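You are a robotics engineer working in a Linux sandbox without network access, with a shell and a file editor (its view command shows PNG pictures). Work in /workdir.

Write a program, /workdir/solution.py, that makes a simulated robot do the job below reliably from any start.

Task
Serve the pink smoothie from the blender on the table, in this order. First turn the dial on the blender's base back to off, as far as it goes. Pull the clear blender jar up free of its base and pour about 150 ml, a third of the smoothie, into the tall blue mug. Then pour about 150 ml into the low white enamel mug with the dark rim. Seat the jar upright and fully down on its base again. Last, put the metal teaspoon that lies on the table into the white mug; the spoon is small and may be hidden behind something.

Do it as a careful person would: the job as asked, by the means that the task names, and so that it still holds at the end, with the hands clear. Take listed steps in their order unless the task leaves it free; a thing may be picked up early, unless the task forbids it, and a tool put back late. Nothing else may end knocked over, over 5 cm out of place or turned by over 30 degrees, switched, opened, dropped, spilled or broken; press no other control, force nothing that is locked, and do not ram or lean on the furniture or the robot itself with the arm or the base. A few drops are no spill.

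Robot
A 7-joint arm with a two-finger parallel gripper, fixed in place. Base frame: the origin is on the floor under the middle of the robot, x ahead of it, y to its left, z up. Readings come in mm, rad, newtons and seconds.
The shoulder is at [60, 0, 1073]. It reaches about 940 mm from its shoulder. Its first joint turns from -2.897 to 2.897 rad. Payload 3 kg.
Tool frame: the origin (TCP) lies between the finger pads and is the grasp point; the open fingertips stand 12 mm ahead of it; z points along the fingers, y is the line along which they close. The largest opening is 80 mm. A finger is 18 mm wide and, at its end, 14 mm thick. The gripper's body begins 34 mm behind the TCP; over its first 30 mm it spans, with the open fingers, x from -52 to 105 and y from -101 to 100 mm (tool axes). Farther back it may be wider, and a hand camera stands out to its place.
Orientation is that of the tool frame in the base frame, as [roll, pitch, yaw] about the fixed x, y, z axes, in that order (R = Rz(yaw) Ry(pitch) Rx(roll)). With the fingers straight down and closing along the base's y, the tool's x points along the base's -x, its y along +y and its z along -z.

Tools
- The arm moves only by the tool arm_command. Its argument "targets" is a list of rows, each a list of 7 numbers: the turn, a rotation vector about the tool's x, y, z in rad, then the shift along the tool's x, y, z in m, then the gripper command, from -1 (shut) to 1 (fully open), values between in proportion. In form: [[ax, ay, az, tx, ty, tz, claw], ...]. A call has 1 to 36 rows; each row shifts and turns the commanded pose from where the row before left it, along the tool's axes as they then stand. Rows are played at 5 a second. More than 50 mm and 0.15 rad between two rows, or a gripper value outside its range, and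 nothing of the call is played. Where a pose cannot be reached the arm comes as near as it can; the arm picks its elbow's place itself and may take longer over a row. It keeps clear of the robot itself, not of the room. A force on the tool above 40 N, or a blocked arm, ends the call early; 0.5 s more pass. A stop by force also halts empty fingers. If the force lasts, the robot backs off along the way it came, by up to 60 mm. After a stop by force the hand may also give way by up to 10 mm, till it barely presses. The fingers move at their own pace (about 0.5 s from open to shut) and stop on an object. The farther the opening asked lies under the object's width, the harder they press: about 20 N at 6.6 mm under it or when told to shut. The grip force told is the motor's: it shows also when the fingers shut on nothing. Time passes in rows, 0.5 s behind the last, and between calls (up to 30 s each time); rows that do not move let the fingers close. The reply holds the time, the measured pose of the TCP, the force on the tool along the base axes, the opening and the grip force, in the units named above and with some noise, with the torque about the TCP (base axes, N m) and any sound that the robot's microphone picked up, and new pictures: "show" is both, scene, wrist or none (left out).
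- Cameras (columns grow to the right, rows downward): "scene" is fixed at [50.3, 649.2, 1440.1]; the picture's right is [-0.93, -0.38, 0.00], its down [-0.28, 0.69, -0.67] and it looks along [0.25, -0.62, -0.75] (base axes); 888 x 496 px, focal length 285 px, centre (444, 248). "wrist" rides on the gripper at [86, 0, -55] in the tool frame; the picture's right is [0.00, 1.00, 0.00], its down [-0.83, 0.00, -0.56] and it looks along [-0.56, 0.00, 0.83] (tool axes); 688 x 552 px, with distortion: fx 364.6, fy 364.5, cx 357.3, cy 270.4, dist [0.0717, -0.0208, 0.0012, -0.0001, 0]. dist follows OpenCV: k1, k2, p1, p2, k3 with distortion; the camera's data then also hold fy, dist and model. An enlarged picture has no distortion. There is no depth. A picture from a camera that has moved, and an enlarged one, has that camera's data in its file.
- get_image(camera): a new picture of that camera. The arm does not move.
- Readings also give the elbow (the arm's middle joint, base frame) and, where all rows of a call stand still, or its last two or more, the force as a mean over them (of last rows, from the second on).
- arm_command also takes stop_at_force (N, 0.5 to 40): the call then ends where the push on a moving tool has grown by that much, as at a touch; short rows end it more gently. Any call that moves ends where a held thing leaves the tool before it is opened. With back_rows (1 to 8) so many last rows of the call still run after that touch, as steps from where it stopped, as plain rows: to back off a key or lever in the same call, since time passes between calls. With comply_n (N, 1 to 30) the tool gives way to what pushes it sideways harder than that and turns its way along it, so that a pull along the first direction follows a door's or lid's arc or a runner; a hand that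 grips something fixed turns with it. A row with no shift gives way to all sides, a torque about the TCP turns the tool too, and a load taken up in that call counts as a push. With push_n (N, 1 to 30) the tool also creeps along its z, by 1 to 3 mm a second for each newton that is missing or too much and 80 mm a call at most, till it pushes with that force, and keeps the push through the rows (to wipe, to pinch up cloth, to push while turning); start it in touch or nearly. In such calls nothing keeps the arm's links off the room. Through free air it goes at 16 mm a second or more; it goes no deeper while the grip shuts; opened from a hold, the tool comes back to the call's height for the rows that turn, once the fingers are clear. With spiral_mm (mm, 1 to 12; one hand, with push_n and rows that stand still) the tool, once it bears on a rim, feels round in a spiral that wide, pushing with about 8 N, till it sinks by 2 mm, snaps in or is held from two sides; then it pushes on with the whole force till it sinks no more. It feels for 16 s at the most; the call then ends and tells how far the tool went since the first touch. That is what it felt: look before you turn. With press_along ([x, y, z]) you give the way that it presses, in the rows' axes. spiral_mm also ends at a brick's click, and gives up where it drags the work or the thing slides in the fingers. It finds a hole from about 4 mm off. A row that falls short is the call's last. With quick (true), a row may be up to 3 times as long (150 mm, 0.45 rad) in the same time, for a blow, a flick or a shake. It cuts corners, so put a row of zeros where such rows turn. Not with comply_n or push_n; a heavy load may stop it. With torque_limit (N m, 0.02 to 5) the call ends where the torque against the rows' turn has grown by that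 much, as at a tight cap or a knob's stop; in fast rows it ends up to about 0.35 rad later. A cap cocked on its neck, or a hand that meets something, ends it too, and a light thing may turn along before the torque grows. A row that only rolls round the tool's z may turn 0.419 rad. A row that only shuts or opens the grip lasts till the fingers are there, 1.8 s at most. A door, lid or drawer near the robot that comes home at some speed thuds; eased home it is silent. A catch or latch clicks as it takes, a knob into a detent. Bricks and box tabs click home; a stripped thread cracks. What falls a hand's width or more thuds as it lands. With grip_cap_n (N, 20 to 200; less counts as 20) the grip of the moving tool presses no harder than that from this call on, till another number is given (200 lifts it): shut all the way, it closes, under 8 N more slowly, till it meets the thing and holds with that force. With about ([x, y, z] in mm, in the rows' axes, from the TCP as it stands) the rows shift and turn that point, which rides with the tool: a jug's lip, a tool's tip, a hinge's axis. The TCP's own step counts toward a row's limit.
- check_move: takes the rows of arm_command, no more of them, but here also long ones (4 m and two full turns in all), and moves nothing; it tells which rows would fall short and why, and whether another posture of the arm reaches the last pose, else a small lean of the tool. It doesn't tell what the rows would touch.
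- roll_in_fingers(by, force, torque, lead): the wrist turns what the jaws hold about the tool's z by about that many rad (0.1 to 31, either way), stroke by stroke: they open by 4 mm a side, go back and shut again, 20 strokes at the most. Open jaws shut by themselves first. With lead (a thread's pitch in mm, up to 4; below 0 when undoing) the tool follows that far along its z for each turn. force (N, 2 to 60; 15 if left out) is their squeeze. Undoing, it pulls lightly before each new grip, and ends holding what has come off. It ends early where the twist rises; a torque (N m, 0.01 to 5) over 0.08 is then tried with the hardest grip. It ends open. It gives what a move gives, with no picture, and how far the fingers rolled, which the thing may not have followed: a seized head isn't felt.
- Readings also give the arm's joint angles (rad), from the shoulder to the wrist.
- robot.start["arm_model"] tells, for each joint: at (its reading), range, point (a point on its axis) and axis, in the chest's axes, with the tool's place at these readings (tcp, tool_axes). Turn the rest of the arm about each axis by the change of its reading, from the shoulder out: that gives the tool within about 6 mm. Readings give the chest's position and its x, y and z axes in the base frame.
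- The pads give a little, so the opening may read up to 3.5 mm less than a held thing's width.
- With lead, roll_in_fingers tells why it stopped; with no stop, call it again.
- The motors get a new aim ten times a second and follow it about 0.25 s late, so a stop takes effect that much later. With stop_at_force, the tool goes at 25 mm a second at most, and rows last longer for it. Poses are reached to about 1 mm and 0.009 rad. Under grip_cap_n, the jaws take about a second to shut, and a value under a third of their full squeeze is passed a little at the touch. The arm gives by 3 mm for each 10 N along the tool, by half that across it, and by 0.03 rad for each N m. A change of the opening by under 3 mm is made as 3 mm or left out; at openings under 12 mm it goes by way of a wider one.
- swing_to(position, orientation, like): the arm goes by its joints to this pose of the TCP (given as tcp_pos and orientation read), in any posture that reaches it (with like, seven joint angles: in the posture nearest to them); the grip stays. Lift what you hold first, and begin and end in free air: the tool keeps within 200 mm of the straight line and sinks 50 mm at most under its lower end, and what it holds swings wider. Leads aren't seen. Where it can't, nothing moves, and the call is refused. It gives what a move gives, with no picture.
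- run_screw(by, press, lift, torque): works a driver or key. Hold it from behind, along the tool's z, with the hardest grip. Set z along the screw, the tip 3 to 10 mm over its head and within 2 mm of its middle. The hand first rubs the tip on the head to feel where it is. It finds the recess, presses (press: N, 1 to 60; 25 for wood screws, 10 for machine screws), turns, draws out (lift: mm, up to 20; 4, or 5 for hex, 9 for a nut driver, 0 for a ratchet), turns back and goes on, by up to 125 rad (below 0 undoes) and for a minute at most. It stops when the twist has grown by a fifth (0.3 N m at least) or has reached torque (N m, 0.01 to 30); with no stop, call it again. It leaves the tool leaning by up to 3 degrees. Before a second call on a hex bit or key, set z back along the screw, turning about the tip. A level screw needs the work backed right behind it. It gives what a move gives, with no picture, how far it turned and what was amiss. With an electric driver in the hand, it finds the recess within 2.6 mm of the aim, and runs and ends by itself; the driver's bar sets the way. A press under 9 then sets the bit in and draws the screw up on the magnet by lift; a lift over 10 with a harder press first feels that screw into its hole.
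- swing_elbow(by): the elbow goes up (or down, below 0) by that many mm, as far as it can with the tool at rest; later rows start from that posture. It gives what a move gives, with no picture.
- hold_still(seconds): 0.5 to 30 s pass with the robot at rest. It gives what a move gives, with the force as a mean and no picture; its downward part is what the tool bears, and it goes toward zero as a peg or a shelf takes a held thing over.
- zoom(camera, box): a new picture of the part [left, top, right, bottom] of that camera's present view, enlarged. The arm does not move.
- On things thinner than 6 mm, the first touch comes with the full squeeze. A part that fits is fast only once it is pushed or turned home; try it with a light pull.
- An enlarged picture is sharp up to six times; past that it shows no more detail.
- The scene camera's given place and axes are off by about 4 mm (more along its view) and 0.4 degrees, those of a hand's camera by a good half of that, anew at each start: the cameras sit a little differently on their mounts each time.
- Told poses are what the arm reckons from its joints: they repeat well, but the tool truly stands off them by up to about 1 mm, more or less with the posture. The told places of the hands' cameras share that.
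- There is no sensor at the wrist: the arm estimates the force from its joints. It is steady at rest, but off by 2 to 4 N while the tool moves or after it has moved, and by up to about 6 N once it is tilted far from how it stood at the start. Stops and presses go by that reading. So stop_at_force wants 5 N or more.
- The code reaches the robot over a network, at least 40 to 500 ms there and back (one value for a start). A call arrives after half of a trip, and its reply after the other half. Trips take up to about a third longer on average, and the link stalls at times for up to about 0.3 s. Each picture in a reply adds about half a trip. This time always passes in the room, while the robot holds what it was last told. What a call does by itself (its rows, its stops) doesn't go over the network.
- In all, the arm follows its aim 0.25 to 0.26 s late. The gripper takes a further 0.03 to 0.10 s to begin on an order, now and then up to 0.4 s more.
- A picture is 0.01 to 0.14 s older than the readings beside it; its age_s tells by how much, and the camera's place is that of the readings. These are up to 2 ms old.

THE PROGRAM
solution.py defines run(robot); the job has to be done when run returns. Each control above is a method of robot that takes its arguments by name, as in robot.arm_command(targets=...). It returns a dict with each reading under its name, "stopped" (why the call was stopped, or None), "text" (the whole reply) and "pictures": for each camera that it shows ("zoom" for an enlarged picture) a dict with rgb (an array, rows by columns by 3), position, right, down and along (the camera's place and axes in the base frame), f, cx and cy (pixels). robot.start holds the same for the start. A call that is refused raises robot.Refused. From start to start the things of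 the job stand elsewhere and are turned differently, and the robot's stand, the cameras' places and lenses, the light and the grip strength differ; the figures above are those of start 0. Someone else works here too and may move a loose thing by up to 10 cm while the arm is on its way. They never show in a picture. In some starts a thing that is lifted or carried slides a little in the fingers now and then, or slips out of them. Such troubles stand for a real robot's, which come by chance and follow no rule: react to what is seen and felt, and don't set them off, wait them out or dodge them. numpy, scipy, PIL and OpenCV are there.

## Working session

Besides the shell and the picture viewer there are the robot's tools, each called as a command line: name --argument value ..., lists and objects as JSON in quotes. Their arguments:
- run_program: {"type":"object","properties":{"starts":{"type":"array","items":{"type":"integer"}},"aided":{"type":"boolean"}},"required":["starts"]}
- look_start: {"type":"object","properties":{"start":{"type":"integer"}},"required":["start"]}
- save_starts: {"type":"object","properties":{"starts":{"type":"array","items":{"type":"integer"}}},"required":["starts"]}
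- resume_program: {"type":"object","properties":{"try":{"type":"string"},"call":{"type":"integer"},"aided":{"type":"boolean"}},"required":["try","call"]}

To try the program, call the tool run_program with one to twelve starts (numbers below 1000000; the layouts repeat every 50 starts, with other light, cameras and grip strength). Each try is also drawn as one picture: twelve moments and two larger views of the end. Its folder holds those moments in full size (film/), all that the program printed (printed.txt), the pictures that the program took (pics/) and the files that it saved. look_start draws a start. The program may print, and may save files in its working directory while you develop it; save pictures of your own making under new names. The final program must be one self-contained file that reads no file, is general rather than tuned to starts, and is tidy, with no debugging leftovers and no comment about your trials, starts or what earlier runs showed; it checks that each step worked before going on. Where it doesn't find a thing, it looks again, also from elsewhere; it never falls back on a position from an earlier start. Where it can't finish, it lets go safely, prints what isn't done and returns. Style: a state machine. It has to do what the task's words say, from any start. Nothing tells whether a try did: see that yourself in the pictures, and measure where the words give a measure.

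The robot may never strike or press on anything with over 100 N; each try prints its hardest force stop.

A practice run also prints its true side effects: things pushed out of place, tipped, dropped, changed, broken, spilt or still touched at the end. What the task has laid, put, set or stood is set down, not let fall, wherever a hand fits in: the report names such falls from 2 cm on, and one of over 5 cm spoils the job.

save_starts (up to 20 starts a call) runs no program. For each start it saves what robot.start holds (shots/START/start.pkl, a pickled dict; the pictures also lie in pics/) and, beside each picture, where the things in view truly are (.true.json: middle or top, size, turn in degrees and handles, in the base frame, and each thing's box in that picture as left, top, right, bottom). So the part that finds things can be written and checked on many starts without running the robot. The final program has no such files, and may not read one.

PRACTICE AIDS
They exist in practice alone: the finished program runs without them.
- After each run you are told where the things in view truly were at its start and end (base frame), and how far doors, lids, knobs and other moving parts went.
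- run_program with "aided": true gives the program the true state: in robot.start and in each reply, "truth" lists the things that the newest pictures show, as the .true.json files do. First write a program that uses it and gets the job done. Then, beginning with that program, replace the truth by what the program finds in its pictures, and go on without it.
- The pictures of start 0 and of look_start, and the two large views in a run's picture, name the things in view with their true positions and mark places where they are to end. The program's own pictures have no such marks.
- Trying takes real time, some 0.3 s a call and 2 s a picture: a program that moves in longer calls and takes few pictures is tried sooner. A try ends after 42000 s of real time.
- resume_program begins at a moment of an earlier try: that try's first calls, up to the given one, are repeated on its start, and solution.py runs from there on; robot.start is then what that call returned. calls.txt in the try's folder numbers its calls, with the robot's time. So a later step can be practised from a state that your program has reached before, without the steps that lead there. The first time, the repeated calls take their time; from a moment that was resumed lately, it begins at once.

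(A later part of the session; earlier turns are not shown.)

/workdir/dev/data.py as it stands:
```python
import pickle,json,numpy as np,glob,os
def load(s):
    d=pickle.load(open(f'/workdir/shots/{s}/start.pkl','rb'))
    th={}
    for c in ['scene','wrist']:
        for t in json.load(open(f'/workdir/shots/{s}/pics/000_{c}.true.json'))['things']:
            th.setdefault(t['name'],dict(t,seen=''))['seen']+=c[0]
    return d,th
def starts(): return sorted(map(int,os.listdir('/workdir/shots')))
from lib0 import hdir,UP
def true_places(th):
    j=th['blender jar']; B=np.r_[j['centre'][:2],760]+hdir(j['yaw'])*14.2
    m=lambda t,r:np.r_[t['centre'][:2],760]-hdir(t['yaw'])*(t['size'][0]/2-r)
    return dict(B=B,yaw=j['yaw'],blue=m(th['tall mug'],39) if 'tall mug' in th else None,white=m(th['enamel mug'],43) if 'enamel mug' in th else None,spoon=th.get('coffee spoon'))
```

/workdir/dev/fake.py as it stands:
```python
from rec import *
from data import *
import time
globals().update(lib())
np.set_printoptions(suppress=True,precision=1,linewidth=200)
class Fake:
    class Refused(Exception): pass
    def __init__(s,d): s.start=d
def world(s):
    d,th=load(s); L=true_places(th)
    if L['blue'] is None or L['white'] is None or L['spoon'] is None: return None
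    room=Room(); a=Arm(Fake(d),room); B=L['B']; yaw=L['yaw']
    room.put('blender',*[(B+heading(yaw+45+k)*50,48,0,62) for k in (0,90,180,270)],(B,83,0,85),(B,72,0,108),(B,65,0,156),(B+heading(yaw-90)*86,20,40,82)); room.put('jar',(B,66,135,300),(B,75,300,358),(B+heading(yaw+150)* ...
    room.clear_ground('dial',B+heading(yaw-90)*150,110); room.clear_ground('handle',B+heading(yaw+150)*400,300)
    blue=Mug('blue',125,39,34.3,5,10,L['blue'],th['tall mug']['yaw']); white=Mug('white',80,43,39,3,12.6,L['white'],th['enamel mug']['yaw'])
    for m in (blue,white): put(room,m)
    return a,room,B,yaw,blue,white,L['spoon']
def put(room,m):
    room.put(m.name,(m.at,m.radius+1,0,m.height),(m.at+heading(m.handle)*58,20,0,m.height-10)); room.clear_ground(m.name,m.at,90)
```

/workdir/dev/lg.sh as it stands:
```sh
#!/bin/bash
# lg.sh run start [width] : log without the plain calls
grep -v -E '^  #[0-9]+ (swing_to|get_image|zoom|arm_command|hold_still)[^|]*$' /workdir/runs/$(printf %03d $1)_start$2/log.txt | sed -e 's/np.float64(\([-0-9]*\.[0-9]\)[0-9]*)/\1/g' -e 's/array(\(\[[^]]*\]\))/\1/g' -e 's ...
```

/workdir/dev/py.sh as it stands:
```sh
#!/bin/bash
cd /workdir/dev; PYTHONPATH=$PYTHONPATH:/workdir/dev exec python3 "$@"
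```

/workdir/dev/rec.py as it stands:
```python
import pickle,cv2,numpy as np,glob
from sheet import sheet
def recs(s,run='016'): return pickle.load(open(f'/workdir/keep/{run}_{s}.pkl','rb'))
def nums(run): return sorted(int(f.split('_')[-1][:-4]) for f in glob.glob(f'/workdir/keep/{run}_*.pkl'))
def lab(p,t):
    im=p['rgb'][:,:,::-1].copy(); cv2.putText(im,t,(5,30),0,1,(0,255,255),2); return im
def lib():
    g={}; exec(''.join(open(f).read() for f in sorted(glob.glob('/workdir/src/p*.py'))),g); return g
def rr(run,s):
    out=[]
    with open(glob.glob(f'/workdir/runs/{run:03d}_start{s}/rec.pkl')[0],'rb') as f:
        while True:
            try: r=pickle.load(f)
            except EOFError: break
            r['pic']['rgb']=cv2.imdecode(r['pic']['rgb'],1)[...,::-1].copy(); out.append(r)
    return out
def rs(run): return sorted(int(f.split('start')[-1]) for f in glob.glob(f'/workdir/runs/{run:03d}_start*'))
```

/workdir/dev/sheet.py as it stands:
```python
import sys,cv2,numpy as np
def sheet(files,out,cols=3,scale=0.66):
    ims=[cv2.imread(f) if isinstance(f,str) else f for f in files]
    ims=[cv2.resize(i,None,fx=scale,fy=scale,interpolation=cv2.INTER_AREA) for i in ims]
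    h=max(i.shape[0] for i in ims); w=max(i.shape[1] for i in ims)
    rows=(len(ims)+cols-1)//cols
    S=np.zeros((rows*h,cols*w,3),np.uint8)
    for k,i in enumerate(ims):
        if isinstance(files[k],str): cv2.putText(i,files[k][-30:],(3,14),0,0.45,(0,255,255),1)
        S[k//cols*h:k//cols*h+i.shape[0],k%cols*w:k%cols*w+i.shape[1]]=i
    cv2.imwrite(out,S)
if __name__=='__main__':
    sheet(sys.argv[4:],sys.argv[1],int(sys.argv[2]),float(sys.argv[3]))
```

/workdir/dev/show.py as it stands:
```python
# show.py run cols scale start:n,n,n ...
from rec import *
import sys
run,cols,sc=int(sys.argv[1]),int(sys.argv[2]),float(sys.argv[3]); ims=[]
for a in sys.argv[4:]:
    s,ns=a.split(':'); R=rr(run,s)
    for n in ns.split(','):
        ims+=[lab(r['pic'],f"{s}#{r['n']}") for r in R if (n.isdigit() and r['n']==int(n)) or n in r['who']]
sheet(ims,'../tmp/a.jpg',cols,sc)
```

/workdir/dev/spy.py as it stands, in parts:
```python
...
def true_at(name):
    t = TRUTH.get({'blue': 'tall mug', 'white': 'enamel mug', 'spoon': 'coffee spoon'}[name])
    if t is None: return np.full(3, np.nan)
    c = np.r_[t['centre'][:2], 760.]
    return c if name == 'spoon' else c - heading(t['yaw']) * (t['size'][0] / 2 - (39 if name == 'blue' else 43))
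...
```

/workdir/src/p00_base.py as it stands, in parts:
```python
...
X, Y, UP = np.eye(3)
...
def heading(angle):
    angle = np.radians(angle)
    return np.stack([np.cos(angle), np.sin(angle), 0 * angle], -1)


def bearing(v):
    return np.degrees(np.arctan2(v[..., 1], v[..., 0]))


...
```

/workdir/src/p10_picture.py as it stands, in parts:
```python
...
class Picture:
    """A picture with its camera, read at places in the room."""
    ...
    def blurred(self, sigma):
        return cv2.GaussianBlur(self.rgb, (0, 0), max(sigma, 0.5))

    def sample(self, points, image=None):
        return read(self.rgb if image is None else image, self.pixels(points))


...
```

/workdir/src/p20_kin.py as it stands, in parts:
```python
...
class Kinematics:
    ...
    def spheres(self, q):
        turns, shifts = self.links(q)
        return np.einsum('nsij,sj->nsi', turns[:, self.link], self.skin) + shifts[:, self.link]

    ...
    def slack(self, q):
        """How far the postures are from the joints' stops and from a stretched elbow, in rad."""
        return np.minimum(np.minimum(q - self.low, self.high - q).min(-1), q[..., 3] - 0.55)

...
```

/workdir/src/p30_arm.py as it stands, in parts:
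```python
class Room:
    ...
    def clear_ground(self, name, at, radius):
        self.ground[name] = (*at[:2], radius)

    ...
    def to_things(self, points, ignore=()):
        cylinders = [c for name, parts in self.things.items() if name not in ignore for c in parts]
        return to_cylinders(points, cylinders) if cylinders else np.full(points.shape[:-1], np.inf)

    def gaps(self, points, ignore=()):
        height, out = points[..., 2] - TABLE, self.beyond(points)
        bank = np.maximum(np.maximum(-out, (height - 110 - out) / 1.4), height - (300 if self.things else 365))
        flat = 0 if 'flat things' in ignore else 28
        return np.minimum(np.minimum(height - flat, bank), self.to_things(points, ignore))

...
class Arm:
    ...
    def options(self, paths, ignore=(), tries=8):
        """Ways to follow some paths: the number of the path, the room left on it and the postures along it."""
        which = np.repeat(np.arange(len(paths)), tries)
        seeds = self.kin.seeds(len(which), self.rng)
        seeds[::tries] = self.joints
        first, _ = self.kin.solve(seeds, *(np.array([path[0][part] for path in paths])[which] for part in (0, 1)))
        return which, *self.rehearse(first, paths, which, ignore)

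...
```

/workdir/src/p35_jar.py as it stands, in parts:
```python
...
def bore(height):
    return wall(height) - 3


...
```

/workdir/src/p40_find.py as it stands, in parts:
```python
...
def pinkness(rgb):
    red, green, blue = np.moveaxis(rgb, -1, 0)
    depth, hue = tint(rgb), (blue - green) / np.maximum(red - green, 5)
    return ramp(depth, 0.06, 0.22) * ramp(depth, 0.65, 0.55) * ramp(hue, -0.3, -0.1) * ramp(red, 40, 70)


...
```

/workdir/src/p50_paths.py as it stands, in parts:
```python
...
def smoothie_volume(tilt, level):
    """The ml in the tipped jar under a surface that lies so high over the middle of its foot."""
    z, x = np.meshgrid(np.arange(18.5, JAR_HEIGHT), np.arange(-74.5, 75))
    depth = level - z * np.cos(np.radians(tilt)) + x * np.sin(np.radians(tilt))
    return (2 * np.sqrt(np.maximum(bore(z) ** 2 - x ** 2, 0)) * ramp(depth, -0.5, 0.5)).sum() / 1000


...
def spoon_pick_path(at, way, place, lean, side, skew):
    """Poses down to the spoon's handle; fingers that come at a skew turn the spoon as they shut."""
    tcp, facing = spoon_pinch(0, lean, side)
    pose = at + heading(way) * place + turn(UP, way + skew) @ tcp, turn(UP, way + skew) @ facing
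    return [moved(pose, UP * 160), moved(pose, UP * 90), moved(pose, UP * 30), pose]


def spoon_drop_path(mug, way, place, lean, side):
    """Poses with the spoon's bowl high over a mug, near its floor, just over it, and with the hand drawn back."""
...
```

```bash
cd /workdir; for s in 200 1 2 3 4 5 7 11 12 13 19 22; do echo "$s V=$(dev/lg.sh 20 $s | grep 'look_at_blender (True' | tail -1 | sed 's/.*\], \([0-9.]*\), \[.*\], -\?[0-9.]*, \[.*/\1/') $(grep -E '^   tilt' runs/020_start$s/log.txt | awk '{printf "%s/%s ", $2,$4}') | $(grep -E 'reckoned' runs/020_start$s/log.txt | awk '{printf "%s %.0f  ", $3,$5}')"; done; dev/py.sh show.py 20 4 0.6 1:measure_serving 2:measure_serving 12:measure_serving 13:measure_serving
```

```text
200 V=457.3 67.09/75.20 73.93/75.20 75.02/75.20 69.79/79.30 77.90/79.30 79.42/79.30  | 143, 179  154, 152  
1 V=459.1 66.38/75.15 73.57/75.15 75.08/75.15 70.34/79.37 77.92/79.37 79.39/79.37  | 147, 180  151, 147  
2 V=452.4 67.45/75.33 73.40/75.33 75.48/75.33 70.71/79.87 78.26/79.87 80.00/79.87  | 156, 188  154, 159  
3 V=460.1 67.05/75.13 73.82/75.13 75.00/75.13 70.62/79.28 77.97/79.28 79.12/79.28  | 145, 183  145, 151  
4 V=454.1 66.98/75.28 73.86/75.28 75.18/75.28 70.05/79.50 78.35/79.50 79.44/79.50  | 146, 173  148, 146  
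5 V=454.0 66.93/75.29 73.92/75.29 75.28/75.29 70.72/79.62 78.00/79.62 79.15/79.62 80.00/79.62  | 150, 189  160, 165  
7 V=459.9 66.93/75.13 73.87/75.13 75.51/75.13 70.81/79.90 78.43/79.90 79.87/79.90  | 164, 200  149, 149  
11 V=450.2 67.04/75.39 74.00/75.39 75.39/75.39 70.54/79.75 78.11/79.75 79.85/79.75  | 150, 187  150, 154  
12 V=451.4 67.19/75.35 73.68/75.35 75.24/75.35 70.73/79.57 77.37/79.57 80.26/79.57  | 146, 195  171, 158  
13 V=451.5 66.67/75.35 74.03/75.35 75.06/75.35 70.10/79.35 78.07/79.35 79.24/79.35  | 139, 181  143, 140  
19 V=468.4 67.10/74.91 73.28/74.91 75.18/74.91 70.30/79.50 78.10/79.50 79.52/79.50  | 160, 183  151, 148  
22 V=454.1 67.32/75.28 73.94/75.28 75.18/75.28 70.28/79.50 70.29/79.50 78.36/79.50 79.54/79.50  | 146, 181  151, 172  
```

View /workdir/tmp/a.jpg

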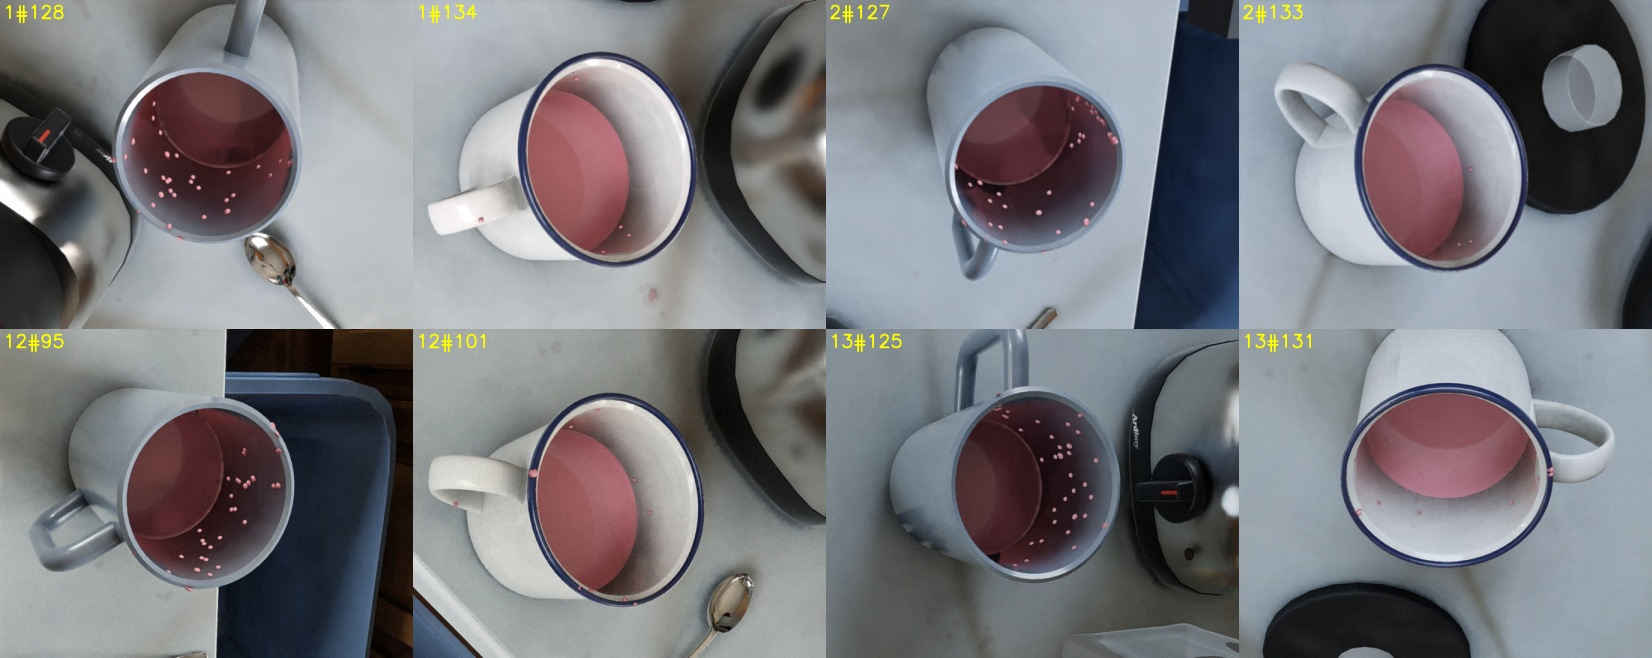

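```bash
cd /workdir; cat > dev/v14.py <<'E'
from rec import *
globals().update(lib())
ims=[]
for s in rs(20):
    R=rr(20,s); rel=[r for r in R if r['state']=='release_jar'][-1]; g=[r for r in R if r['state']=='grip_jar' and 'look' in r['who']][0]
    out=[]
    for r in (g,rel):
        p=Picture(r['pic'],mount_error=r['mount']); j=r['truth']['blender jar']; B=np.r_[j['centre'][:2],760]+heading(j['yaw'])*14.2
        pink=pinkness(p.blurred(1)); lv=np.arange(20,90,.25); ways=heading(bearing(B-p.eye)+np.r_[np.linspace(-70,-25,10),np.linspace(25,70,10)])
        f=lambda d:p.sample(B+UP*(135+lv[:,None,None]+d)+ways*bore(lv)[:,None,None],pink).mean(1)
        l=lv[(f(-.7)-f(.7)).argmax()]; out+=[l,smoothie_volume(0,l)]
        if s in (1,12): ims.append(lab(r['pic'],str(s)))
    print(s,np.round(out,1),round(out[1]-out[3]))
sheet(ims,'../tmp/a.jpg',4,.6)
E
dev/py.sh v14.py; dev/lg.sh 20 22 250 | sed -n '/== GRIP_JAR/,/== PICK/p' | grep -v -E 'look_at_mug|spot_mug|pour_room|^  *-?[0-9]|seen' | sed -e "s/'centre'/c/; s/'handles': //; s/'tilt': None, //; s/np\.//" | cut -c1-175 | sed -n '8,60p'
```

```text
1 [ 67.2 459.4  35.5 146.5] 313
2 [ 66.8 454.2  32.2 117.8] 336
3 [ 68.8 475.2  37.  159.9] 315
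4 [ 66.2 449.   35.8 148.7] 300
5 [ 65.2 438.5  30.5 102.7] 336
7 [ 67.2 459.4  32.8 122.2] 337
11 [ 67.  456.8  32.5 120. ] 337
12 [ 64.8 433.3  29.5  94.1] 339
13 [ 66.2 449.   34.2 135.4] 314
19 [ 67.5 462.1  34.8 139.8] 322
22 [ 66.8 454.2  30.2 100.5] 354
200 [ 67.8 464.7  35.2 144.3] 320
   > check_hold (True_, [125.8, 2. , -2.3, -0.4, 0.1, 0.1], [520.9, 265.9, 99.5, -13.1, 67.3], {c: [386.0, 293.0, 961.0], 'yaw': 44.0, 'tilt': 67, [[368.0, 303.0, 1052.0]]})
   tilt 67.32 of 75.28 [125.8   2.   -2.3  -0.4   0.1   0.1]
   > check_hold (True_, [126. , 1.2, -1.4, 0.1, -0.5, 0. ], [522.8, 269.4, 108.5, -11.7, 73.9], {c: [393.0, 292.0, 960.0], 'yaw': 53.0, 'tilt': 74, [[385.0, 299.0, 1052.0]]})
   tilt 73.94 of 75.28 [126.    1.2  -1.4   0.1  -0.5   0. ]
   > check_hold (True_, [125.9, 1.1, -1.4, 0.4, -0.6, 0.2], [523.9, 266.3, 112.4, -12.4, 75.2], {c: [396.0, 289.0, 962.0], 'yaw': 54.0, 'tilt': 75, [[389.0, 296.0, 1054.0]]})
   tilt 75.18 of 75.28 [125.9   1.1  -1.4   0.4  -0.6   0.2]
== POUR 152.7
   > check_hold (False_, [126.9, 8.1, -2.8, -0.5, -0.5, -0.2], [218. , 561.3, 77.8, 30.8, 66.8], {c: [104.0, 485.0, 940.0], 'yaw': 88.0, 'tilt': 67, [[83.0, 480.0, 1030.0]]})
POUR: the jar slid in the fingers
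== SEAT_JAR 157.8
   > check_hold (False_, [125.9, 10.3, -2.9, -0.9, -0.3, -0.1], [625.6, 390.3, 188.9, -23. , 24.9], {c: [508.0, 436.0, 1076.0], 'yaw': 10.0, 'tilt': 25, [[440.0, 472.0, 1129.0
   > look ([-22.8, 0.1, -0.1, 3.8, -3. ], {c: [476.0, 450.0, 1006.0], 'yaw': 9.0, 'tilt': 0, [[394.0, 490.0, 1022.0]]})
== RELEASE_JAR 170.8
  #109 arm_command t173.6 real4459 cpu0.3 rows2 p[384.   494.  1024.1] F[-0.4  2.2  0.4] w43.7 | out of reach, approached as far as the arm can: row 1 (row 1: the arm can't ta
   > look ([-22.1, 0.1, -0. , 1. , -0.5], {c: [476.0, 450.0, 1006.0], 'yaw': 9.0, 'tilt': 0, [[394.0, 490.0, 1022.0]]})
== GRIP_JAR 176.5
   > look ([-21.8, -0. , -0. , 0.9, 0.4], {c: [476.0, 450.0, 1006.0], 'yaw': 9.0, 'tilt': 0, [[394.0, 490.0, 1022.0]]})
   > look ([-22.2, -0. , -0. , 0.6, 0.1], {c: [476.0, 450.0, 1006.0], 'yaw': 9.0, 'tilt': 0, [[394.0, 490.0, 1022.0]]})
== LIFT_JAR 190.3
   > check_hold (True_, [125.3, 2.2, -1.2, -0.5, 0.1, 0. ], [623.6, 395.7, 197.9, -22.3, 21.8], {c: [509.0, 436.0, 1084.0], 'yaw': 10.0, 'tilt': 22, [[439.0, 472.0, 1134.0]]})
== POUR 197.0
   > check_hold (True_, [124.9, 3.1, -2.5, -0.1, -0.4, 0.1], [221.9, 571.1, 84.2, 27.1, 63.8], {c: [101.0, 501.0, 949.0], 'yaw': 82.0, 'tilt': 64, [[76.0, 495.0, 1038.0]]})
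   > check_hold (True_, [125.4, 2.6, -1.7, 0.8, 0.3, -0. ], [254. , 532.9, 67. , 28.9, 70.3], {c: [138.0, 464.0, 923.0], 'yaw': 89.0, 'tilt': 71, [[123.0, 462.0, 1015.0]]})
   tilt 70.28 of 79.50 [125.4   2.6  -1.7   0.8   0.3  -0. ]
   > check_hold (False_, [127.7, 6.7, -3.5, -0.7, 0.1, 0.1], [259.7, 530.2, 71.9, 29. , 76.9], {c: [150.0, 465.0, 918.0], 'yaw': 97.0, 'tilt': 77, [[143.0, 469.0, 1010.0]]})
POUR: the jar slid in the fingers
== SEAT_JAR 210.0
   > check_hold (False_, [124.7, 11.1, -2.1, 0.6, 0.7, 0. ], [628.7, 397.7, 186.2, -22.4, 30.4], {c: [506.0, 440.0, 1073.0], 'yaw': 13.0, 'tilt': 30, [[442.0, 472.0, 1133.0]]}
   > look ([-21.7, -1. , -0.2, 2.7, -4.8], {c: [477.0, 447.0, 1007.0], 'yaw': 10.0, 'tilt': 1, [[393.0, 486.0, 1021.0]]})
== RELEASE_JAR 224.2
  #141 arm_command t227.2 real6358 cpu0.4 rows2 p[381.7  490.1 1024.9] F[-1.1  2.  -0.1] w43.7 | out of reach, approached as far as the arm can: row 1 (row 1: the arm can't ta
   > look ([-21.2, 0. , 0. , 1.9, -3.4], {c: [478.0, 446.0, 1006.0], 'yaw': 10.0, 'tilt': 0, [[395.0, 485.0, 1022.0]]})
== GRIP_JAR 230.1
   > look ([-20.9, 0. , 0.1, -0. , -1.6], {c: [478.0, 446.0, 1006.0], 'yaw': 10.0, 'tilt': 0, [[395.0, 485.0, 1022.0]]})
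   > look ([-21.1, -0. , 0. , 1.3, -3.2], {c: [478.0, 446.0, 1006.0], 'yaw': 10.0, 'tilt': 0, [[395.0, 485.0, 1022.0]]})
== LIFT_JAR 245.2
   > check_hold (True_, [125.1, 1.8, 0.4, 0.6, -0. , 0.1], [624.9, 395.1, 194.2, -21.6, 22.8], {c: [510.0, 434.0, 1081.0], 'yaw': 12.0, 'tilt': 23, [[439.0, 468.0, 1132.0]]})
== POUR 251.9
   > check_hold (True_, [125.9, 1.8, 1.3, 0.5, 0.8, -0.2], [262.2, 590.5, 82.2, -22.2, 63.6], {c: [132.0, 635.0, 948.0], 'yaw': 33.0, 'tilt': 64, [[111.0, 649.0, 1037.0]]})
   > check_hold (True_, [125.7, 3.3, -0.4, 0.3, -0. , -0.2], [257.2, 541.6, 67.1, -21. , 70.3], {c: [130.0, 584.0, 925.0], 'yaw': 41.0, 'tilt': 71, [[119.0, 594.0, 1016.0]]})
   tilt 70.29 of 79.50 [125.7   3.3  -0.4   0.3  -0.   -0.2]
   > check_hold (True_, [124.9, 2.8, -0.6, 0.5, -0.2, 0. ], [255.7, 541.5, 79.7, -21.7, 78.4], {c: [136.0, 583.0, 925.0], 'yaw': 51.0, 'tilt': 79, [[137.0, 588.0, 1017.0]]})
   tilt 78.36 of 79.50 [124.9   2.8  -0.6   0.5  -0.2   0. ]
   > check_hold (True_, [125.7, 2.9, 0. , 0.7, -0.4, 0.1], [255.9, 541.3, 84.4, -21.9, 79.5], {c: [138.0, 582.0, 927.0], 'yaw': 53.0, 'tilt': 80, [[140.0, 586.0, 1020.0]]})
   tilt 79.54 of 79.50 [125.7   2.9   0.    0.7  -0.4   0.1]
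== SEAT_JAR 280.0
   > check_hold (True_, [124.6, 2.4, -0.5, 0.4, -0. , 0.2], [622.1, 394.9, 199.6, -21.9, 20.4], {c: [509.0, 434.0, 1086.0], 'yaw': 11.0, 'tilt': 21, [[437.0, 469.0, 1133.0]]})
   > look ([-21.2, 11.8, 0.9, -4.4, 0.4], {c: [490.0, 441.0, 1017.0], 'yaw': 10.0, 'tilt': 12, [[412.0, 477.0, 1052.0]]})
== LIFT_JAR 288.2
   > check_hold (False_, [123.2, 5.5, -1.5, 0.3, 0.2, 0. ], [622.7, 397.4, 189.2, -20.9, 26.9], {c: [502.0, 438.0, 1077.0], 'yaw': 13.0, 'tilt': 27, [[435.0, 469.0, 1132.0]]})
LIFT_JAR: the jar slid in the fingers
== SEAT_JAR 293.9
   > check_hold (False_, [123.7, 5.2, -0.9, 0.4, 0. , 0. ], [618.4, 398.2, 193.2, -21.1, 23.8], {c: [501.0, 437.0, 1080.0], 'yaw': 13.0, 'tilt': 24, [[431.0, 469.0, 1132.0]]})
```

```bash
cd /workdir; sed -n '/== SEAT_JAR 280/,/== CHECK_SERV/p' runs/020_start22/log.txt | sed -e "s/'centre'/c/; s/'handles': //; s/np\.//; s/array//g; s/  */ /g; s/real[0-9]* cpu[0-9.]*//" | grep -v zoom | cut -c1-200; grep -h 'out of reach' runs/020_start*/log.txt | cut -c1-60 | wc -l; grep -l 'out of reach' runs/020_start*/log.txt; grep -B3 -A3 '#109' runs/020_start22/log.txt | cut -c1-250
```

```text
== SEAT_JAR 280.0
 #171 arm_command t281.4  rows4 p[ 432.1 470.8 1128.9] F[-0.5 1.4 -4.6] w15.9
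 > check_hold (True_, ([124.6, 2.4, -0.5, 0.4, -0. , 0.2]), ([622.1, 394.9, 199.6, -21.9, 20.4]), {c: [509.0, 434.0, 1086.0], 'yaw': 11.0, 'tilt': 21, [[437.0, 469.0, 1133.0]]})
 #173 arm_command t283.9  rows4 p[ 429.6 470.1 1090.9] F[-1.1 2.5 -4.1] w15.9
 #174 arm_command t285.5  rows1 p[ 429.6 471.6 1068.8] F[-0.1 1.2 -4.8] w15.9
 #175 arm_command t288.2  rows4 p[ 407.6 479.3 1047.1] F[ 1. 1.8 -3.7] w15.9 STOP stopped in row 3: the force on the tool changed by as much as was asked; the commanded pos
 > look (([-21.2, 11.8, 0.9, -4.4, 0.4]), {c: [490.0, 441.0, 1017.0], 'yaw': 10.0, 'tilt': 12, [[412.0, 477.0, 1052.0]]})
== LIFT_JAR 288.2
 #177 arm_command t291.1  rows8 p[ 428.6 471. 1065. ] F[-1.1 2.6 -4. ] w15.9
 #178 arm_command t293.9  rows11 p[ 426.3 472.1 1129.3] F[-1.3 3.1 -5.9] w15.9
 > check_hold (False_, ([123.2, 5.5, -1.5, 0.3, 0.2, 0. ]), ([622.7, 397.4, 189.2, -20.9, 26.9]), {c: [502.0, 438.0, 1077.0], 'yaw': 13.0, 'tilt': 27, [[435.0, 469.0, 1132.0]]})
LIFT_JAR: the jar slid in the fingers
== SEAT_JAR 293.9
 #180 arm_command t296.1  rows4 p[ 423.2 472.7 1128.6] F[-1.8 2.3 -4.5] w15.9
 > check_hold (False_, ([123.7, 5.2, -0.9, 0.4, 0. , 0. ]), ([618.4, 398.2, 193.2, -21.1, 23.8]), {c: [501.0, 437.0, 1080.0], 'yaw': 13.0, 'tilt': 24, [[431.0, 469.0, 1132.0]]})
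 #182 arm_command t298.1  rows4 p[ 427. 471.5 1092. ] F[-0.9 2.9 -6.7] w15.9
 #183 arm_command t299.7  rows1 p[ 427. 472.6 1067.7] F[-1.3 1.9 -4.7] w15.9
 #184 arm_command t302.5  rows8 p[ 405.3 480.2 1047.7] F[-0.1 1.2 -1.5] w15.9 STOP stopped in row 6: the force on the tool changed by as much as was asked; the commanded pos
 > look (([-20.9, 11.6, 0.9, -4. , 1.1]), {c: [491.0, 442.0, 1017.0], 'yaw': 11.0, 'tilt': 12, [[412.0, 477.0, 1052.0]]})
== LIFT_JAR 302.5
 #186 arm_command t305.4  rows8 p[ 426.6 471.6 1065.9] F[-0.9 2.3 -3.6] w15.9
 #187 arm_command t308.2  rows11 p[ 424.6 472.6 1131.3] F[-1.7 1.7 -6. ] w15.9
 > check_hold (False_, ([123.1, 5.3, -1.5, 0.3, 0.1, -0.1]), ([621.2, 398.7, 190.9, -20.8, 27.3]), {c: [501.0, 439.0, 1078.0], 'yaw': 14.0, 'tilt': 27, [[433.0, 470.0, 1135.0]]})
LIFT_JAR: the jar slid in the fingers
== SEAT_JAR 308.2
 #189 arm_command t310.3  rows4 p[ 424.2 472.8 1131.2] F[-1. 2. -6.6] w15.9
 > check_hold (False_, ([123.1, 5.2, -1.5, 0.7, 0. , 0. ]), ([620.1, 397.3, 191.2, -21.4, 27. ]), {c: [500.0, 438.0, 1079.0], 'yaw': 13.0, 'tilt': 27, [[433.0, 470.0, 1135.0]]})
 #191 arm_command t312.4  rows4 p[ 426.8 471.8 1089.8] F[ 0.3 2. -5.3] w15.9
 #192 arm_command t313.9  rows1 p[ 426.8 471.2 1071.2] F[-2.9 2.3 2.3] w15.9
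 #193 arm_command t317.5  rows8 p[ 384.6 486.9 1019.8] F[-0.4 2.2 9.8] w15.9
 > look (([-20.2, -0.9, 0.3, 5.1, -3.3]), {c: [477.0, 447.0, 1007.0], 'yaw': 11.0, 'tilt': 1, [[393.0, 484.0, 1022.0]]})
== RELEASE_JAR 317.5
 #195 arm_command t320.2  rows2 p[ 384.8 486.7 1020.2] F[-1.6 3. 0.7] w43.7
 #197 arm_command t322.9  rows9 p[ 295.3 521.7 1078.9] F[-0.6 1.6 -0.2] w43.7
 > look (([-19.9, -0. , -0. , 1.3, -2.7]), {c: [478.0, 446.0, 1006.0], 'yaw': 11.0, 'tilt': 0, [[394.0, 483.0, 1022.0]]})
== CHECK_SERVINGS 322.9
2
runs/020_start22/log.txt
  #108 zoom t-1.0 real4450 cpu0.0 look<g<set_down
   > look (array([-22.8,   0.1,  -0.1,   3.8,  -3. ]), {'centre': [476.0, 450.0, 1006.0], 'yaw': 9.0, 'tilt': 0, 'handles': [[394.0, 490.0, 1022.0]]})
== RELEASE_JAR 170.8
  #109 arm_command t173.6 real4459 cpu0.3 rows2 p[ 384.   494.  1024.1] F[-0.4  2.2  0.4] w43.7 | out of reach, approached as far as the arm can: row 1 (row 1: the arm can't take that pose from this posture; 
  #110 zoom t-1.0 real4462 cpu0.0 release<release_jar<g
  #111 arm_command t176.5 real4469 cpu0.0 rows10 p[ 295.4  531.8 1076. ] F[-0.9 -0.5 -0.2] w43.7
  #112 zoom t-1.0 real4474 cpu0.0 look<g<release
```

```bash
cd /workdir; for s in 200 1 2 3 4 5 7 11 12 13 19; do echo -n "$s: "; sed -n '/== SEAT_JAR/,/== CHECK_SERV/p' runs/020_start$s/log.txt | grep -E 'STOP|> look|check_hold' | sed -e "s/'centre'/c/; s/'handles'.*//; s/np\.//; s/array//g; s/  */ /g; s/ ,/,/g; s/real[0-9]* cpu[0-9.]*//; s/, {c.*'tilt'/ T/; s/> check_hold//; s/> look//; s/STOP.*/STOP/" | tr '\n' ' ' | cut -c1-330; echo; done
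```

```text
200:  #111 zoom t-1.0  check_hold<g<set_down   (True_, ([125.9, -0.7, -1.7, -0.7, -0., 0.1]), ([622.8, 444.5, 204.5, -22.2, 18.7]) T: 19,    (([-23.1, -0.6, 2., 8.8, 4.4]) T: 1,    (([-22.2, 0., -0.2, 2.9, 2.2]) T: 0,  

1:  #113 zoom t-1.0  check_hold<g<set_down   (True_, ([125.8, -0., -1.3, -0.2, -0.3, -0. ]), ([621.6, 394.2, 202., -22.7, 19.8]) T: 20,    (([-20.8, 1.1, -0.2, 0.3, 2.6]) T: 1,    (([-21.1, -0., -0.1, 1., 2.3]) T: 0,  

2:  #113 zoom t-1.0  check_hold<g<set_down   (True_, ([125.7, -0.3, -0.4, -0.7, 0.4, -0. ]), ([621.9, 396.1, 201., -22.2, 20.3]) T: 20,    (([-21.9, -0.8, 1.7, 7., 3.9]) T: 1,    (([-21.3, 0.2, 0., 1.5, 2.7]) T: 0,  

3:  #113 zoom t-1.0  check_hold<g<set_down   (True_, ([125.8, -0.1, -1.7, -1.1, 0.4, -0.1]), ([621.3, 393.4, 204.6, -22.7, 19. ]) T: 19,    (([-22.9, -0.6, -0., 1.2, -2.6]) T: 1,    (([-22.7, -0.3, 0.1, 2.1, -2.5]) T: 0,  

4:  #115 zoom t-1.0  check_hold<g<set_down   (True_, ([125.6, -0.5, -1.2, -1.3, 0.3, -0.1]), ([621., 396.6, 201.8, -22.3, 19.4]) T: 19,    (([-23.2, 1.3, -0., -0.3, 0.1]) T: 1,    (([-21.8, 0.1, 0., 0.1, 2.3]) T: 0,  

5:  #79 zoom t-1.0  check_hold<g<set_down   (True_, ([125.5, 1.1, -0.3, -1.4, 0.4, 0.1]), ([621., 499.2, 200.8, -22.1, 20. ]) T: 20,    (([-24.7, 0., 1., 3.6, -0.7]) T: 1,    (([-22.5, -0.2, 0.3, 3.5, -1.2]) T: 0,  

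7:  #129 zoom t-1.0  check_hold<g<set_down   (True_, ([125.3, -0.4, -1.7, -0.9, 0., -0.1]), ([ 446.7, -572.9, 201.2, -112.1, 20.5]) T: 21,    (([-113.3, 1., -0.1, 1.4, 4.5]) T: 1,    (([-113.3, -0.1, 0., 1.9, 3. ]) T: 0,  

11:  #121 zoom t-1.0  check_hold<g<set_down   (True_, ([125.7, -0.5, -1., -0.9, -0.7, 0.2]), ([ 444.7, -622.2, 201.9, -112.2, 20.2]) T: 20,    (([-112.6, 0.4, -0.6, -0., 4. ]) T: 1,    (([-111.9, -0.1, 0.2, 2.3, 1.6]) T: 0,  

12:  #73 zoom t-1.0  check_hold<g<set_down   (True_, ([124.7, 3.2, 0.4, -0.8, -0.1, -0.2]), ([ 396.7, -619.5, 201.2, -112.8, 20.4]) T: 20,   #76 arm_command t123.1  rows4 p[ 485.6 -407. 1045.8] F[-3.3 -1.7 -3.4] w15.8 STOP   (([-114.6, 11.2, 0.7, -2.9, 1.9]) T: 11,   #80 zoom t-1.0  check_hold<g<lift_jar   (True_, ([124.8, 3.4, -0.3

13:  #111 zoom t-1.0  check_hold<g<set_down   (True_, ([126.4, -0.5, -1.3, -1.1, -0.5, 0.3]), ([ 447.2, -572.1, 203.4, -111.9, 19.5]) T: 20,    (([-112.4, 0.3, 0.1, 1.7, 0.4]) T: 1,    (([-112.9, 0., -0., 0.3, -1.1]) T: 0,  

19:  #114 zoom t-1.0  check_hold<g<set_down   (True_, ([125.4, 3., -0.2, -1.2, 0.1, -0.1]), ([622.3, 396.7, 201.4, -22.1, 20. ]) T: 20,    (([-22.2, 0.5, 0., 1., 1.1]) T: 0,    (([-22.8, -0.1, -0., -0., 0.8]) T: 0,  
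```

```bash
cd /workdir; for s in 200 13; do sed -n '/== PICK_SPOON/,$p' runs/020_start$s/log.txt | sed -e "s/np\.//; s/array//g; s/  */ /g; s/real[0-9]* //" | grep -v -E 'swing_to' | cut -c1-150 | head -22; done; sed -n '/== PICK_SPOON/,$p' runs/020_start19/log.txt | grep -v -E 'swing|zoom|get_im' | cut -c1-130;  dev/py.sh show.py 20 4 0.6 200:pick_spoon | true
```

```text
== PICK_SPOON 221.8
 #133 zoom t-1.0 cpu0.0 look_at_spoon<g<<genexpr>
 #134 zoom t-1.0 cpu1.3 look_at_spoon<g<<genexpr>
 > look_at_spoon (True, ([341.9, 431. , 760. ]), (([342. , 431.9, 760. ]), float64(277.79726569490595)), ([ 1. , -1.1, 0. ]))
 #136 arm_command t257.9 cpu0.0 rows3 p[333.9 454.3 864.6] F[ 1.2 1.6 -0.3] w43.7
 #137 zoom t-1.0 cpu0.0 pick_spoon<g<run
 again 0.7701739072799683 0.12805697258272428 -0.7996273552522553 (-20, 30, 1) 55
 #138 arm_command t259.9 cpu0.1 rows3 p[333.3 454.8 804.4] F[-0.8 1.5 1.6] w46.6
 #139 arm_command t261.9 cpu0.0 rows1 p[334.6 454.2 775.1] F[-1.2 0.7 1.1] w46.6
 #140 arm_command t263.0 cpu0.0 rows1 p[334.4 454.3 776.4] F[-1.3 1. 1.4] w46.6
 #141 arm_command t264.4 cpu0.0 rows2 p[334.5 454.3 776.4] F[-1.2 1.2 1.4] w0.0
 #142 arm_command t266.3 cpu0.0 rows2 p[334.4 454.3 776.4] F[-1.2 1.1 1.4] w30.0
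 #143 arm_command t269.9 cpu0.0 rows14 p[334.3 454.7 934.4] F[-0.5 1.4 1. ] w30.0
PICK_SPOON: the fingers missed the spoon
== PICK_SPOON 269.9
 #145 zoom t-1.0 cpu0.0 look_at_spoon<g<find_spoon
 #146 zoom t-1.0 cpu1.3 look_at_spoon<g<find_spoon
 > look_at_spoon (True, ([342. , 431.9, 760. ]), (([391.8, 487.1, 760. ]), float64(253.2057810850049)), ([-0.2, -0.9, 0. ]))
PICK_SPOON: there is no room to take the spoon
== PICK_SPOON 271.9
 #148 zoom t-1.0 cpu0.0 look_at_spoon<g<find_spoon
 #149 zoom t-1.0 cpu1.3 look_at_spoon<g<find_spoon
== PICK_SPOON 234.0
 #134 zoom t-1.0 cpu0.0 look_at_spoon<g<<genexpr>
 #135 zoom t-1.0 cpu1.3 look_at_spoon<g<<genexpr>
 > look_at_spoon (True, ([ 470.4, -220.8, 760. ]), (([ 469.1, -213.4, 760. ]), float64(113.59915023822346)), ([1.1, 0.6, 0. ]))
 #138 arm_command t273.4 cpu0.0 rows3 p[ 485.9 -246.5 863.9] F[ 2. -1.6 1.5] w43.8
 #139 zoom t-1.0 cpu0.0 pick_spoon<g<run
 again 0.805359959602356 1.8035934135364533 -1.0948352267735828 (-35, 15, 1) 40
 #140 arm_command t275.5 cpu0.1 rows3 p[ 486. -246.3 804.4] F[-0.2 0.1 2. ] w40.8
 #141 arm_command t277.7 cpu0.0 rows2 p[ 486.5 -246.9 774.9] F[ 0.4 -1.7 6.2] w40.8
 #142 arm_command t278.8 cpu0.0 rows1 p[ 486.4 -246.7 774.9] F[ 0.7 -0.7 3.4] w40.8
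 #143 arm_command t280.2 cpu0.0 rows2 p[ 486.4 -246.8 775. ] F[ 0.8 -0.5 3.6] w1.5
 #144 arm_command t282.1 cpu0.0 rows4 p[ 485.5 -247. 803.5] F[ 0.1 -1.1 1.4] w0.0 STOP stopped in row 4: the held thing left the tool; the commanded p
 #145 arm_command t285.2 cpu0.0 rows11 p[ 486. -246.9 934.5] F[-0.7 0.3 2.3] w0.0
PICK_SPOON: stopped in row 4: the held thing left the tool; the commanded pose is now the measured one
== PICK_SPOON 285.2
 #148 zoom t-1.0 cpu0.0 look_at_spoon<g<find_spoon
 #149 zoom t-1.0 cpu1.4 look_at_spoon<g<find_spoon
 > look_at_spoon (True, ([ 469.1, -213.4, 760. ]), (([ 460.7, -224. , 760. ]), float64(136.9322680383239)), ([0.7, 0. , 0. ]))
PICK_SPOON: there is no room to take the spoon
== PICK_SPOON 288.6
 #151 zoom t-1.0 cpu0.0 look_at_spoon<g<find_spoon
 #152 zoom t-1.0 cpu1.2 look_at_spoon<g<find_spoon
== PICK_SPOON 205.6
   > look_at_spoon (True, array([287.5, 380.2, 760. ]), (array([283. , 381.7, 760. ]), np.float64(270.3617559850477)), array([ 1. 
  #140 arm_command t241.9 real6781 cpu0.0 rows3 p[283.5 419.8 863.7] F[0.1 2.  1.3] w43.8
   again 0.7825864553451538 0.08201479832895253 0.1099251118949951 (-35, 15, 1) -20
  #142 arm_command t243.5 real6785 cpu0.1 rows3 p[283.7 418.9 804. ] F[0.8 0.7 1.8] w34.8
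  #143 arm_command t245.4 real6789 cpu0.0 rows2 p[283.9 419.7 774.3] F[ 1.9 -2.1  2.8] w34.8
  #144 arm_command t246.2 real6791 cpu0.0 rows1 p[283.7 419.9 774.3] F[ 1.6 -1.9  2.4] w34.8
  #145 arm_command t247.4 real6794 cpu0.0 rows2 p[283.6 420.1 774.4] F[ 1.3 -1.1  1. ] w1.5
  #146 arm_command t248.9 real6799 cpu0.0 rows4 p[283.8 419.8 804.5] F[ 1.3  1.4 -0.3] w1.5
  #147 arm_command t250.9 real6805 cpu0.0 rows7 p[283.3 419.3 934.1] F[1.8 0.1 0.4] w1.5
== PLACE_SPOON 250.9
   > spot_mug [(0, np.float64(0.79))]
   > look_at_mug (True, 'white', array([315.9, 618.8, 760. ]), array([316. , 619.2, 760. ]), np.float64(-139.0), array([-0.1, -0.3
PLACE_SPOON: there is no room to put the spoon in
== PLACE_SPOON 257.6
   > spot_mug [(0, np.float64(0.8))]
   > look_at_mug (True, 'white', array([316. , 619.2, 760. ]), array([315.9, 619.2, 760. ]), np.float64(-139.0), array([-0.2, -0.3
  #159 arm_command t269.4 real6869 cpu0.0 rows6 p[330.6 611.1 893.6] F[-0.1 -0.2  0.2] w1.5
  #160 arm_command t271.1 real6879 cpu0.0 rows1 p[330.9 610.7 867.8] F[-1.9 -0.4  1.2] w1.5
  #161 arm_command t272.3 real6883 cpu0.0 rows2 p[330.2 611.4 868.3] F[-1.6 -0.7  1.1] w27.6
  #162 arm_command t274.3 real6887 cpu0.0 rows7 p[308.4 622.9 956.4] F[-0.5  0.2 -0.4] w27.6
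== CHECK_SPOON 274.3
   > spot_mug [(0, np.float64(0.86))]
   > look_at_mug (True, 'white', array([315.9, 619.2, 760. ]), array([316.4, 618.8, 760. ]), np.float64(-138.00000000000003), arra
The smoothie is served.
```

```bash
cd /workdir; dev/py.sh show.py 20 4 0.6 200:134,137,145 13:139,149; for s in 1 2 3 4 5 7 11 12 22; do echo -n "$s "; sed -n '/== PICK_SPOON/,/== PLACE/p' runs/020_start$s/log.txt | grep -E 'again|arm_command' | sed -n '2p;4,6p' | sed -e 's/.*again [0-9.]* [0-9.]* [-0-9.]*//; s/.*p\[.* \([0-9.]*\) *\] F\[.* \([-0-9.]*\) *\]/z\1 F\2/' | tr '\n' ' '; echo; done
```

```text
1  (-35, 30, 1) 0 z775.2 F1.7 w27.8 z775.2 F1.7 w27.8 z776.2 F1.6 w7.1 
2  (-35, 15, -1) 0 z774.4 F2.6 w27.9 z774.4 F3.1 w27.9 z774.3 F1.8 w7.2 
3  (-35, 15, -1) 0 z774.3 F0.1 w27.9 z774.3 F0.1 w27.9 z774.3 F0.1 w7.3 
4  (-35, 15, 1) -20 z774.1 F0.6 w34.8 z775.4 F-0.2 w34.8 z775.3 F-0.2 w1.6 
5  (-35, 30, 1) 55 z775.8 F4.3 w46.6 z775.8 F3.6 w46.9 z776.3 F5.5 w7.5 
7  (-35, 15, 1) 0 z774.6 F3.3 w27.7 z774.6 F2.9 w27.7 z774.6 F2.7 w7.0 
11  (-35, 15, 1) 0 z774.1 F-0.4 w27.8 z774.1 F-0.7 w27.8 z774.1 F-0.7 w7.3 
12  (-50, 30, 1) 0 z775.4 F0.3 w27.6 STOP stopped in row 1: the force on the tool changed by as much as was asked; the commanded pos z776.3 F0.2 w27.6 z776.2 F0.3 w7.9 
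22  (-35, 15, -1) 0 z774.2 F0.9 w27.8 STOP stopped in row 2: the force on the tool changed by as much as was asked; the commanded pos z774.2 F0.8 w27.8 z775.3 F1.8 w7.4 
```

View /workdir/tmp/a.jpg

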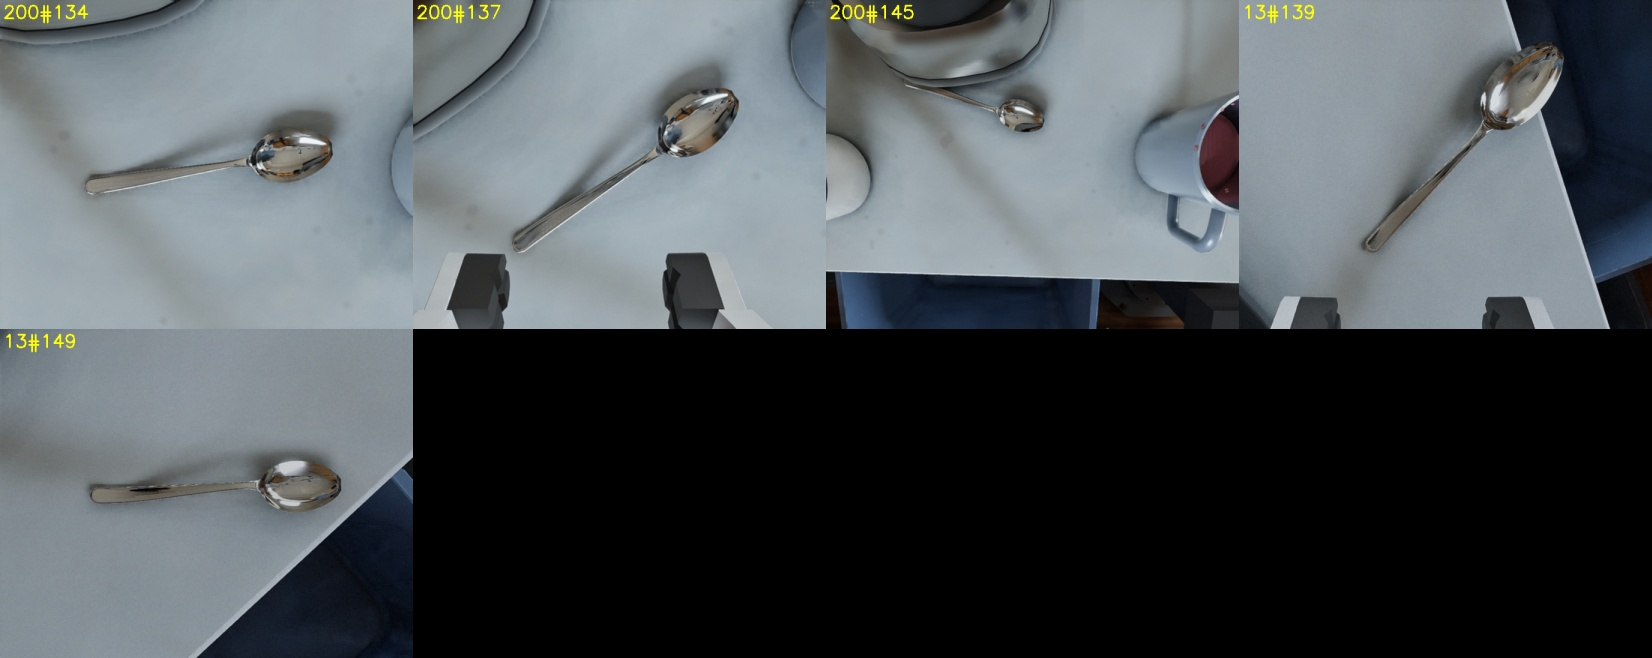

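```bash
cd /workdir; cat > dev/p4.py <<'E'
from fake import *
import sys
def parts(a,tr,ig):
    b=a.kin.spheres(tr); r=a.kin.radii; h=a.kin.hand; room=a.room
    g=room.gaps(b[:,h],ig)-r[h]; g2=room.gaps(b[:,~h])-r[~h]; th=room.to_things(b)-r
    return 'hand %.0f arm %.0f things %.0f slack %.2f'%(g.min(),g2.min(),th.min(),a.kin.slack(tr).min())
s=int(sys.argv[1]); a,room,B,yaw,blue,white,sp=world(s)
at=np.array([460.7,-224,760]); way=137; room.clear_ground('spoon',at,200)
grips=list(product((-50,-35,-20),(-15,0,15,30,42),(1,-1)))
t=time.time()
for g in grips:
    if g[0]!=-35: continue
    wh,m,tr=a.options([spoon_drop_path(white,w,*g) for w in range(0,360,30)],tries=12)
    w2,m2,tr2=a.options([spoon_pick_path(at,way,*g,0)],('flat things',),24)
    print(g,'drop %.0f'%m.max(),parts(a,tr[m.argmax()],()),'| pick %.0f'%m2.max(),parts(a,tr2[m2.argmax()],('flat things',)))
print(time.time()-t)
E
dev/py.sh p4.py 13
```

```text
(-35, -15, 1) drop -26 hand 30 arm -26 things -26 slack 0.31 | pick 16 hand 16 arm 89 things 50 slack 0.45
(-35, -15, -1) drop -18 hand -18 arm 24 things -18 slack 0.00 | pick 13 hand 13 arm 89 things 13 slack 0.27
(-35, 0, 1) drop -8 hand -8 arm 27 things 14 slack 0.00 | pick 19 hand 19 arm 39 things 33 slack 0.46
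(-35, 0, -1) drop -6 hand -6 arm 83 things -6 slack 0.00 | pick 2 hand 2 arm 40 things 2 slack 0.29
(-35, 15, 1) drop 23 hand 23 arm 48 things 27 slack 0.59 | pick -16 hand 7 arm -16 things -16 slack 0.76
(-35, 15, -1) drop 14 hand 14 arm 48 things 14 slack 0.38 | pick -16 hand 0 arm -16 things -16 slack 0.20
(-35, 30, 1) drop 34 hand 34 arm 78 things 34 slack 0.67 | pick -31 hand -20 arm -31 things -31 slack 0.00
(-35, 30, -1) drop 34 hand 34 arm 123 things 34 slack 0.97 | pick -31 hand -20 arm -31 things -31 slack 0.28
(-35, 42, 1) drop 38 hand 38 arm 115 things 38 slack 0.87 | pick -29 hand -29 arm -27 things -29 slack 0.93
(-35, 42, -1) drop 38 hand 38 arm 86 things 38 slack 0.96 | pick -29 hand -29 arm -25 things -29 slack 0.01
0.8667423725128174
```

```bash
cd /workdir; cat > dev/s3.py <<'E'
from rec import *
ims=[]
for s in rs(20):
    R=[r for r in rr(20,s) if r['state']=='check_spoon']
    if R: ims.append(lab(R[-1]['pic'],str(s)))
sheet(ims,'../tmp/a.jpg',5,.48)
E
dev/py.sh s3.py
```

```text
(no output)
```

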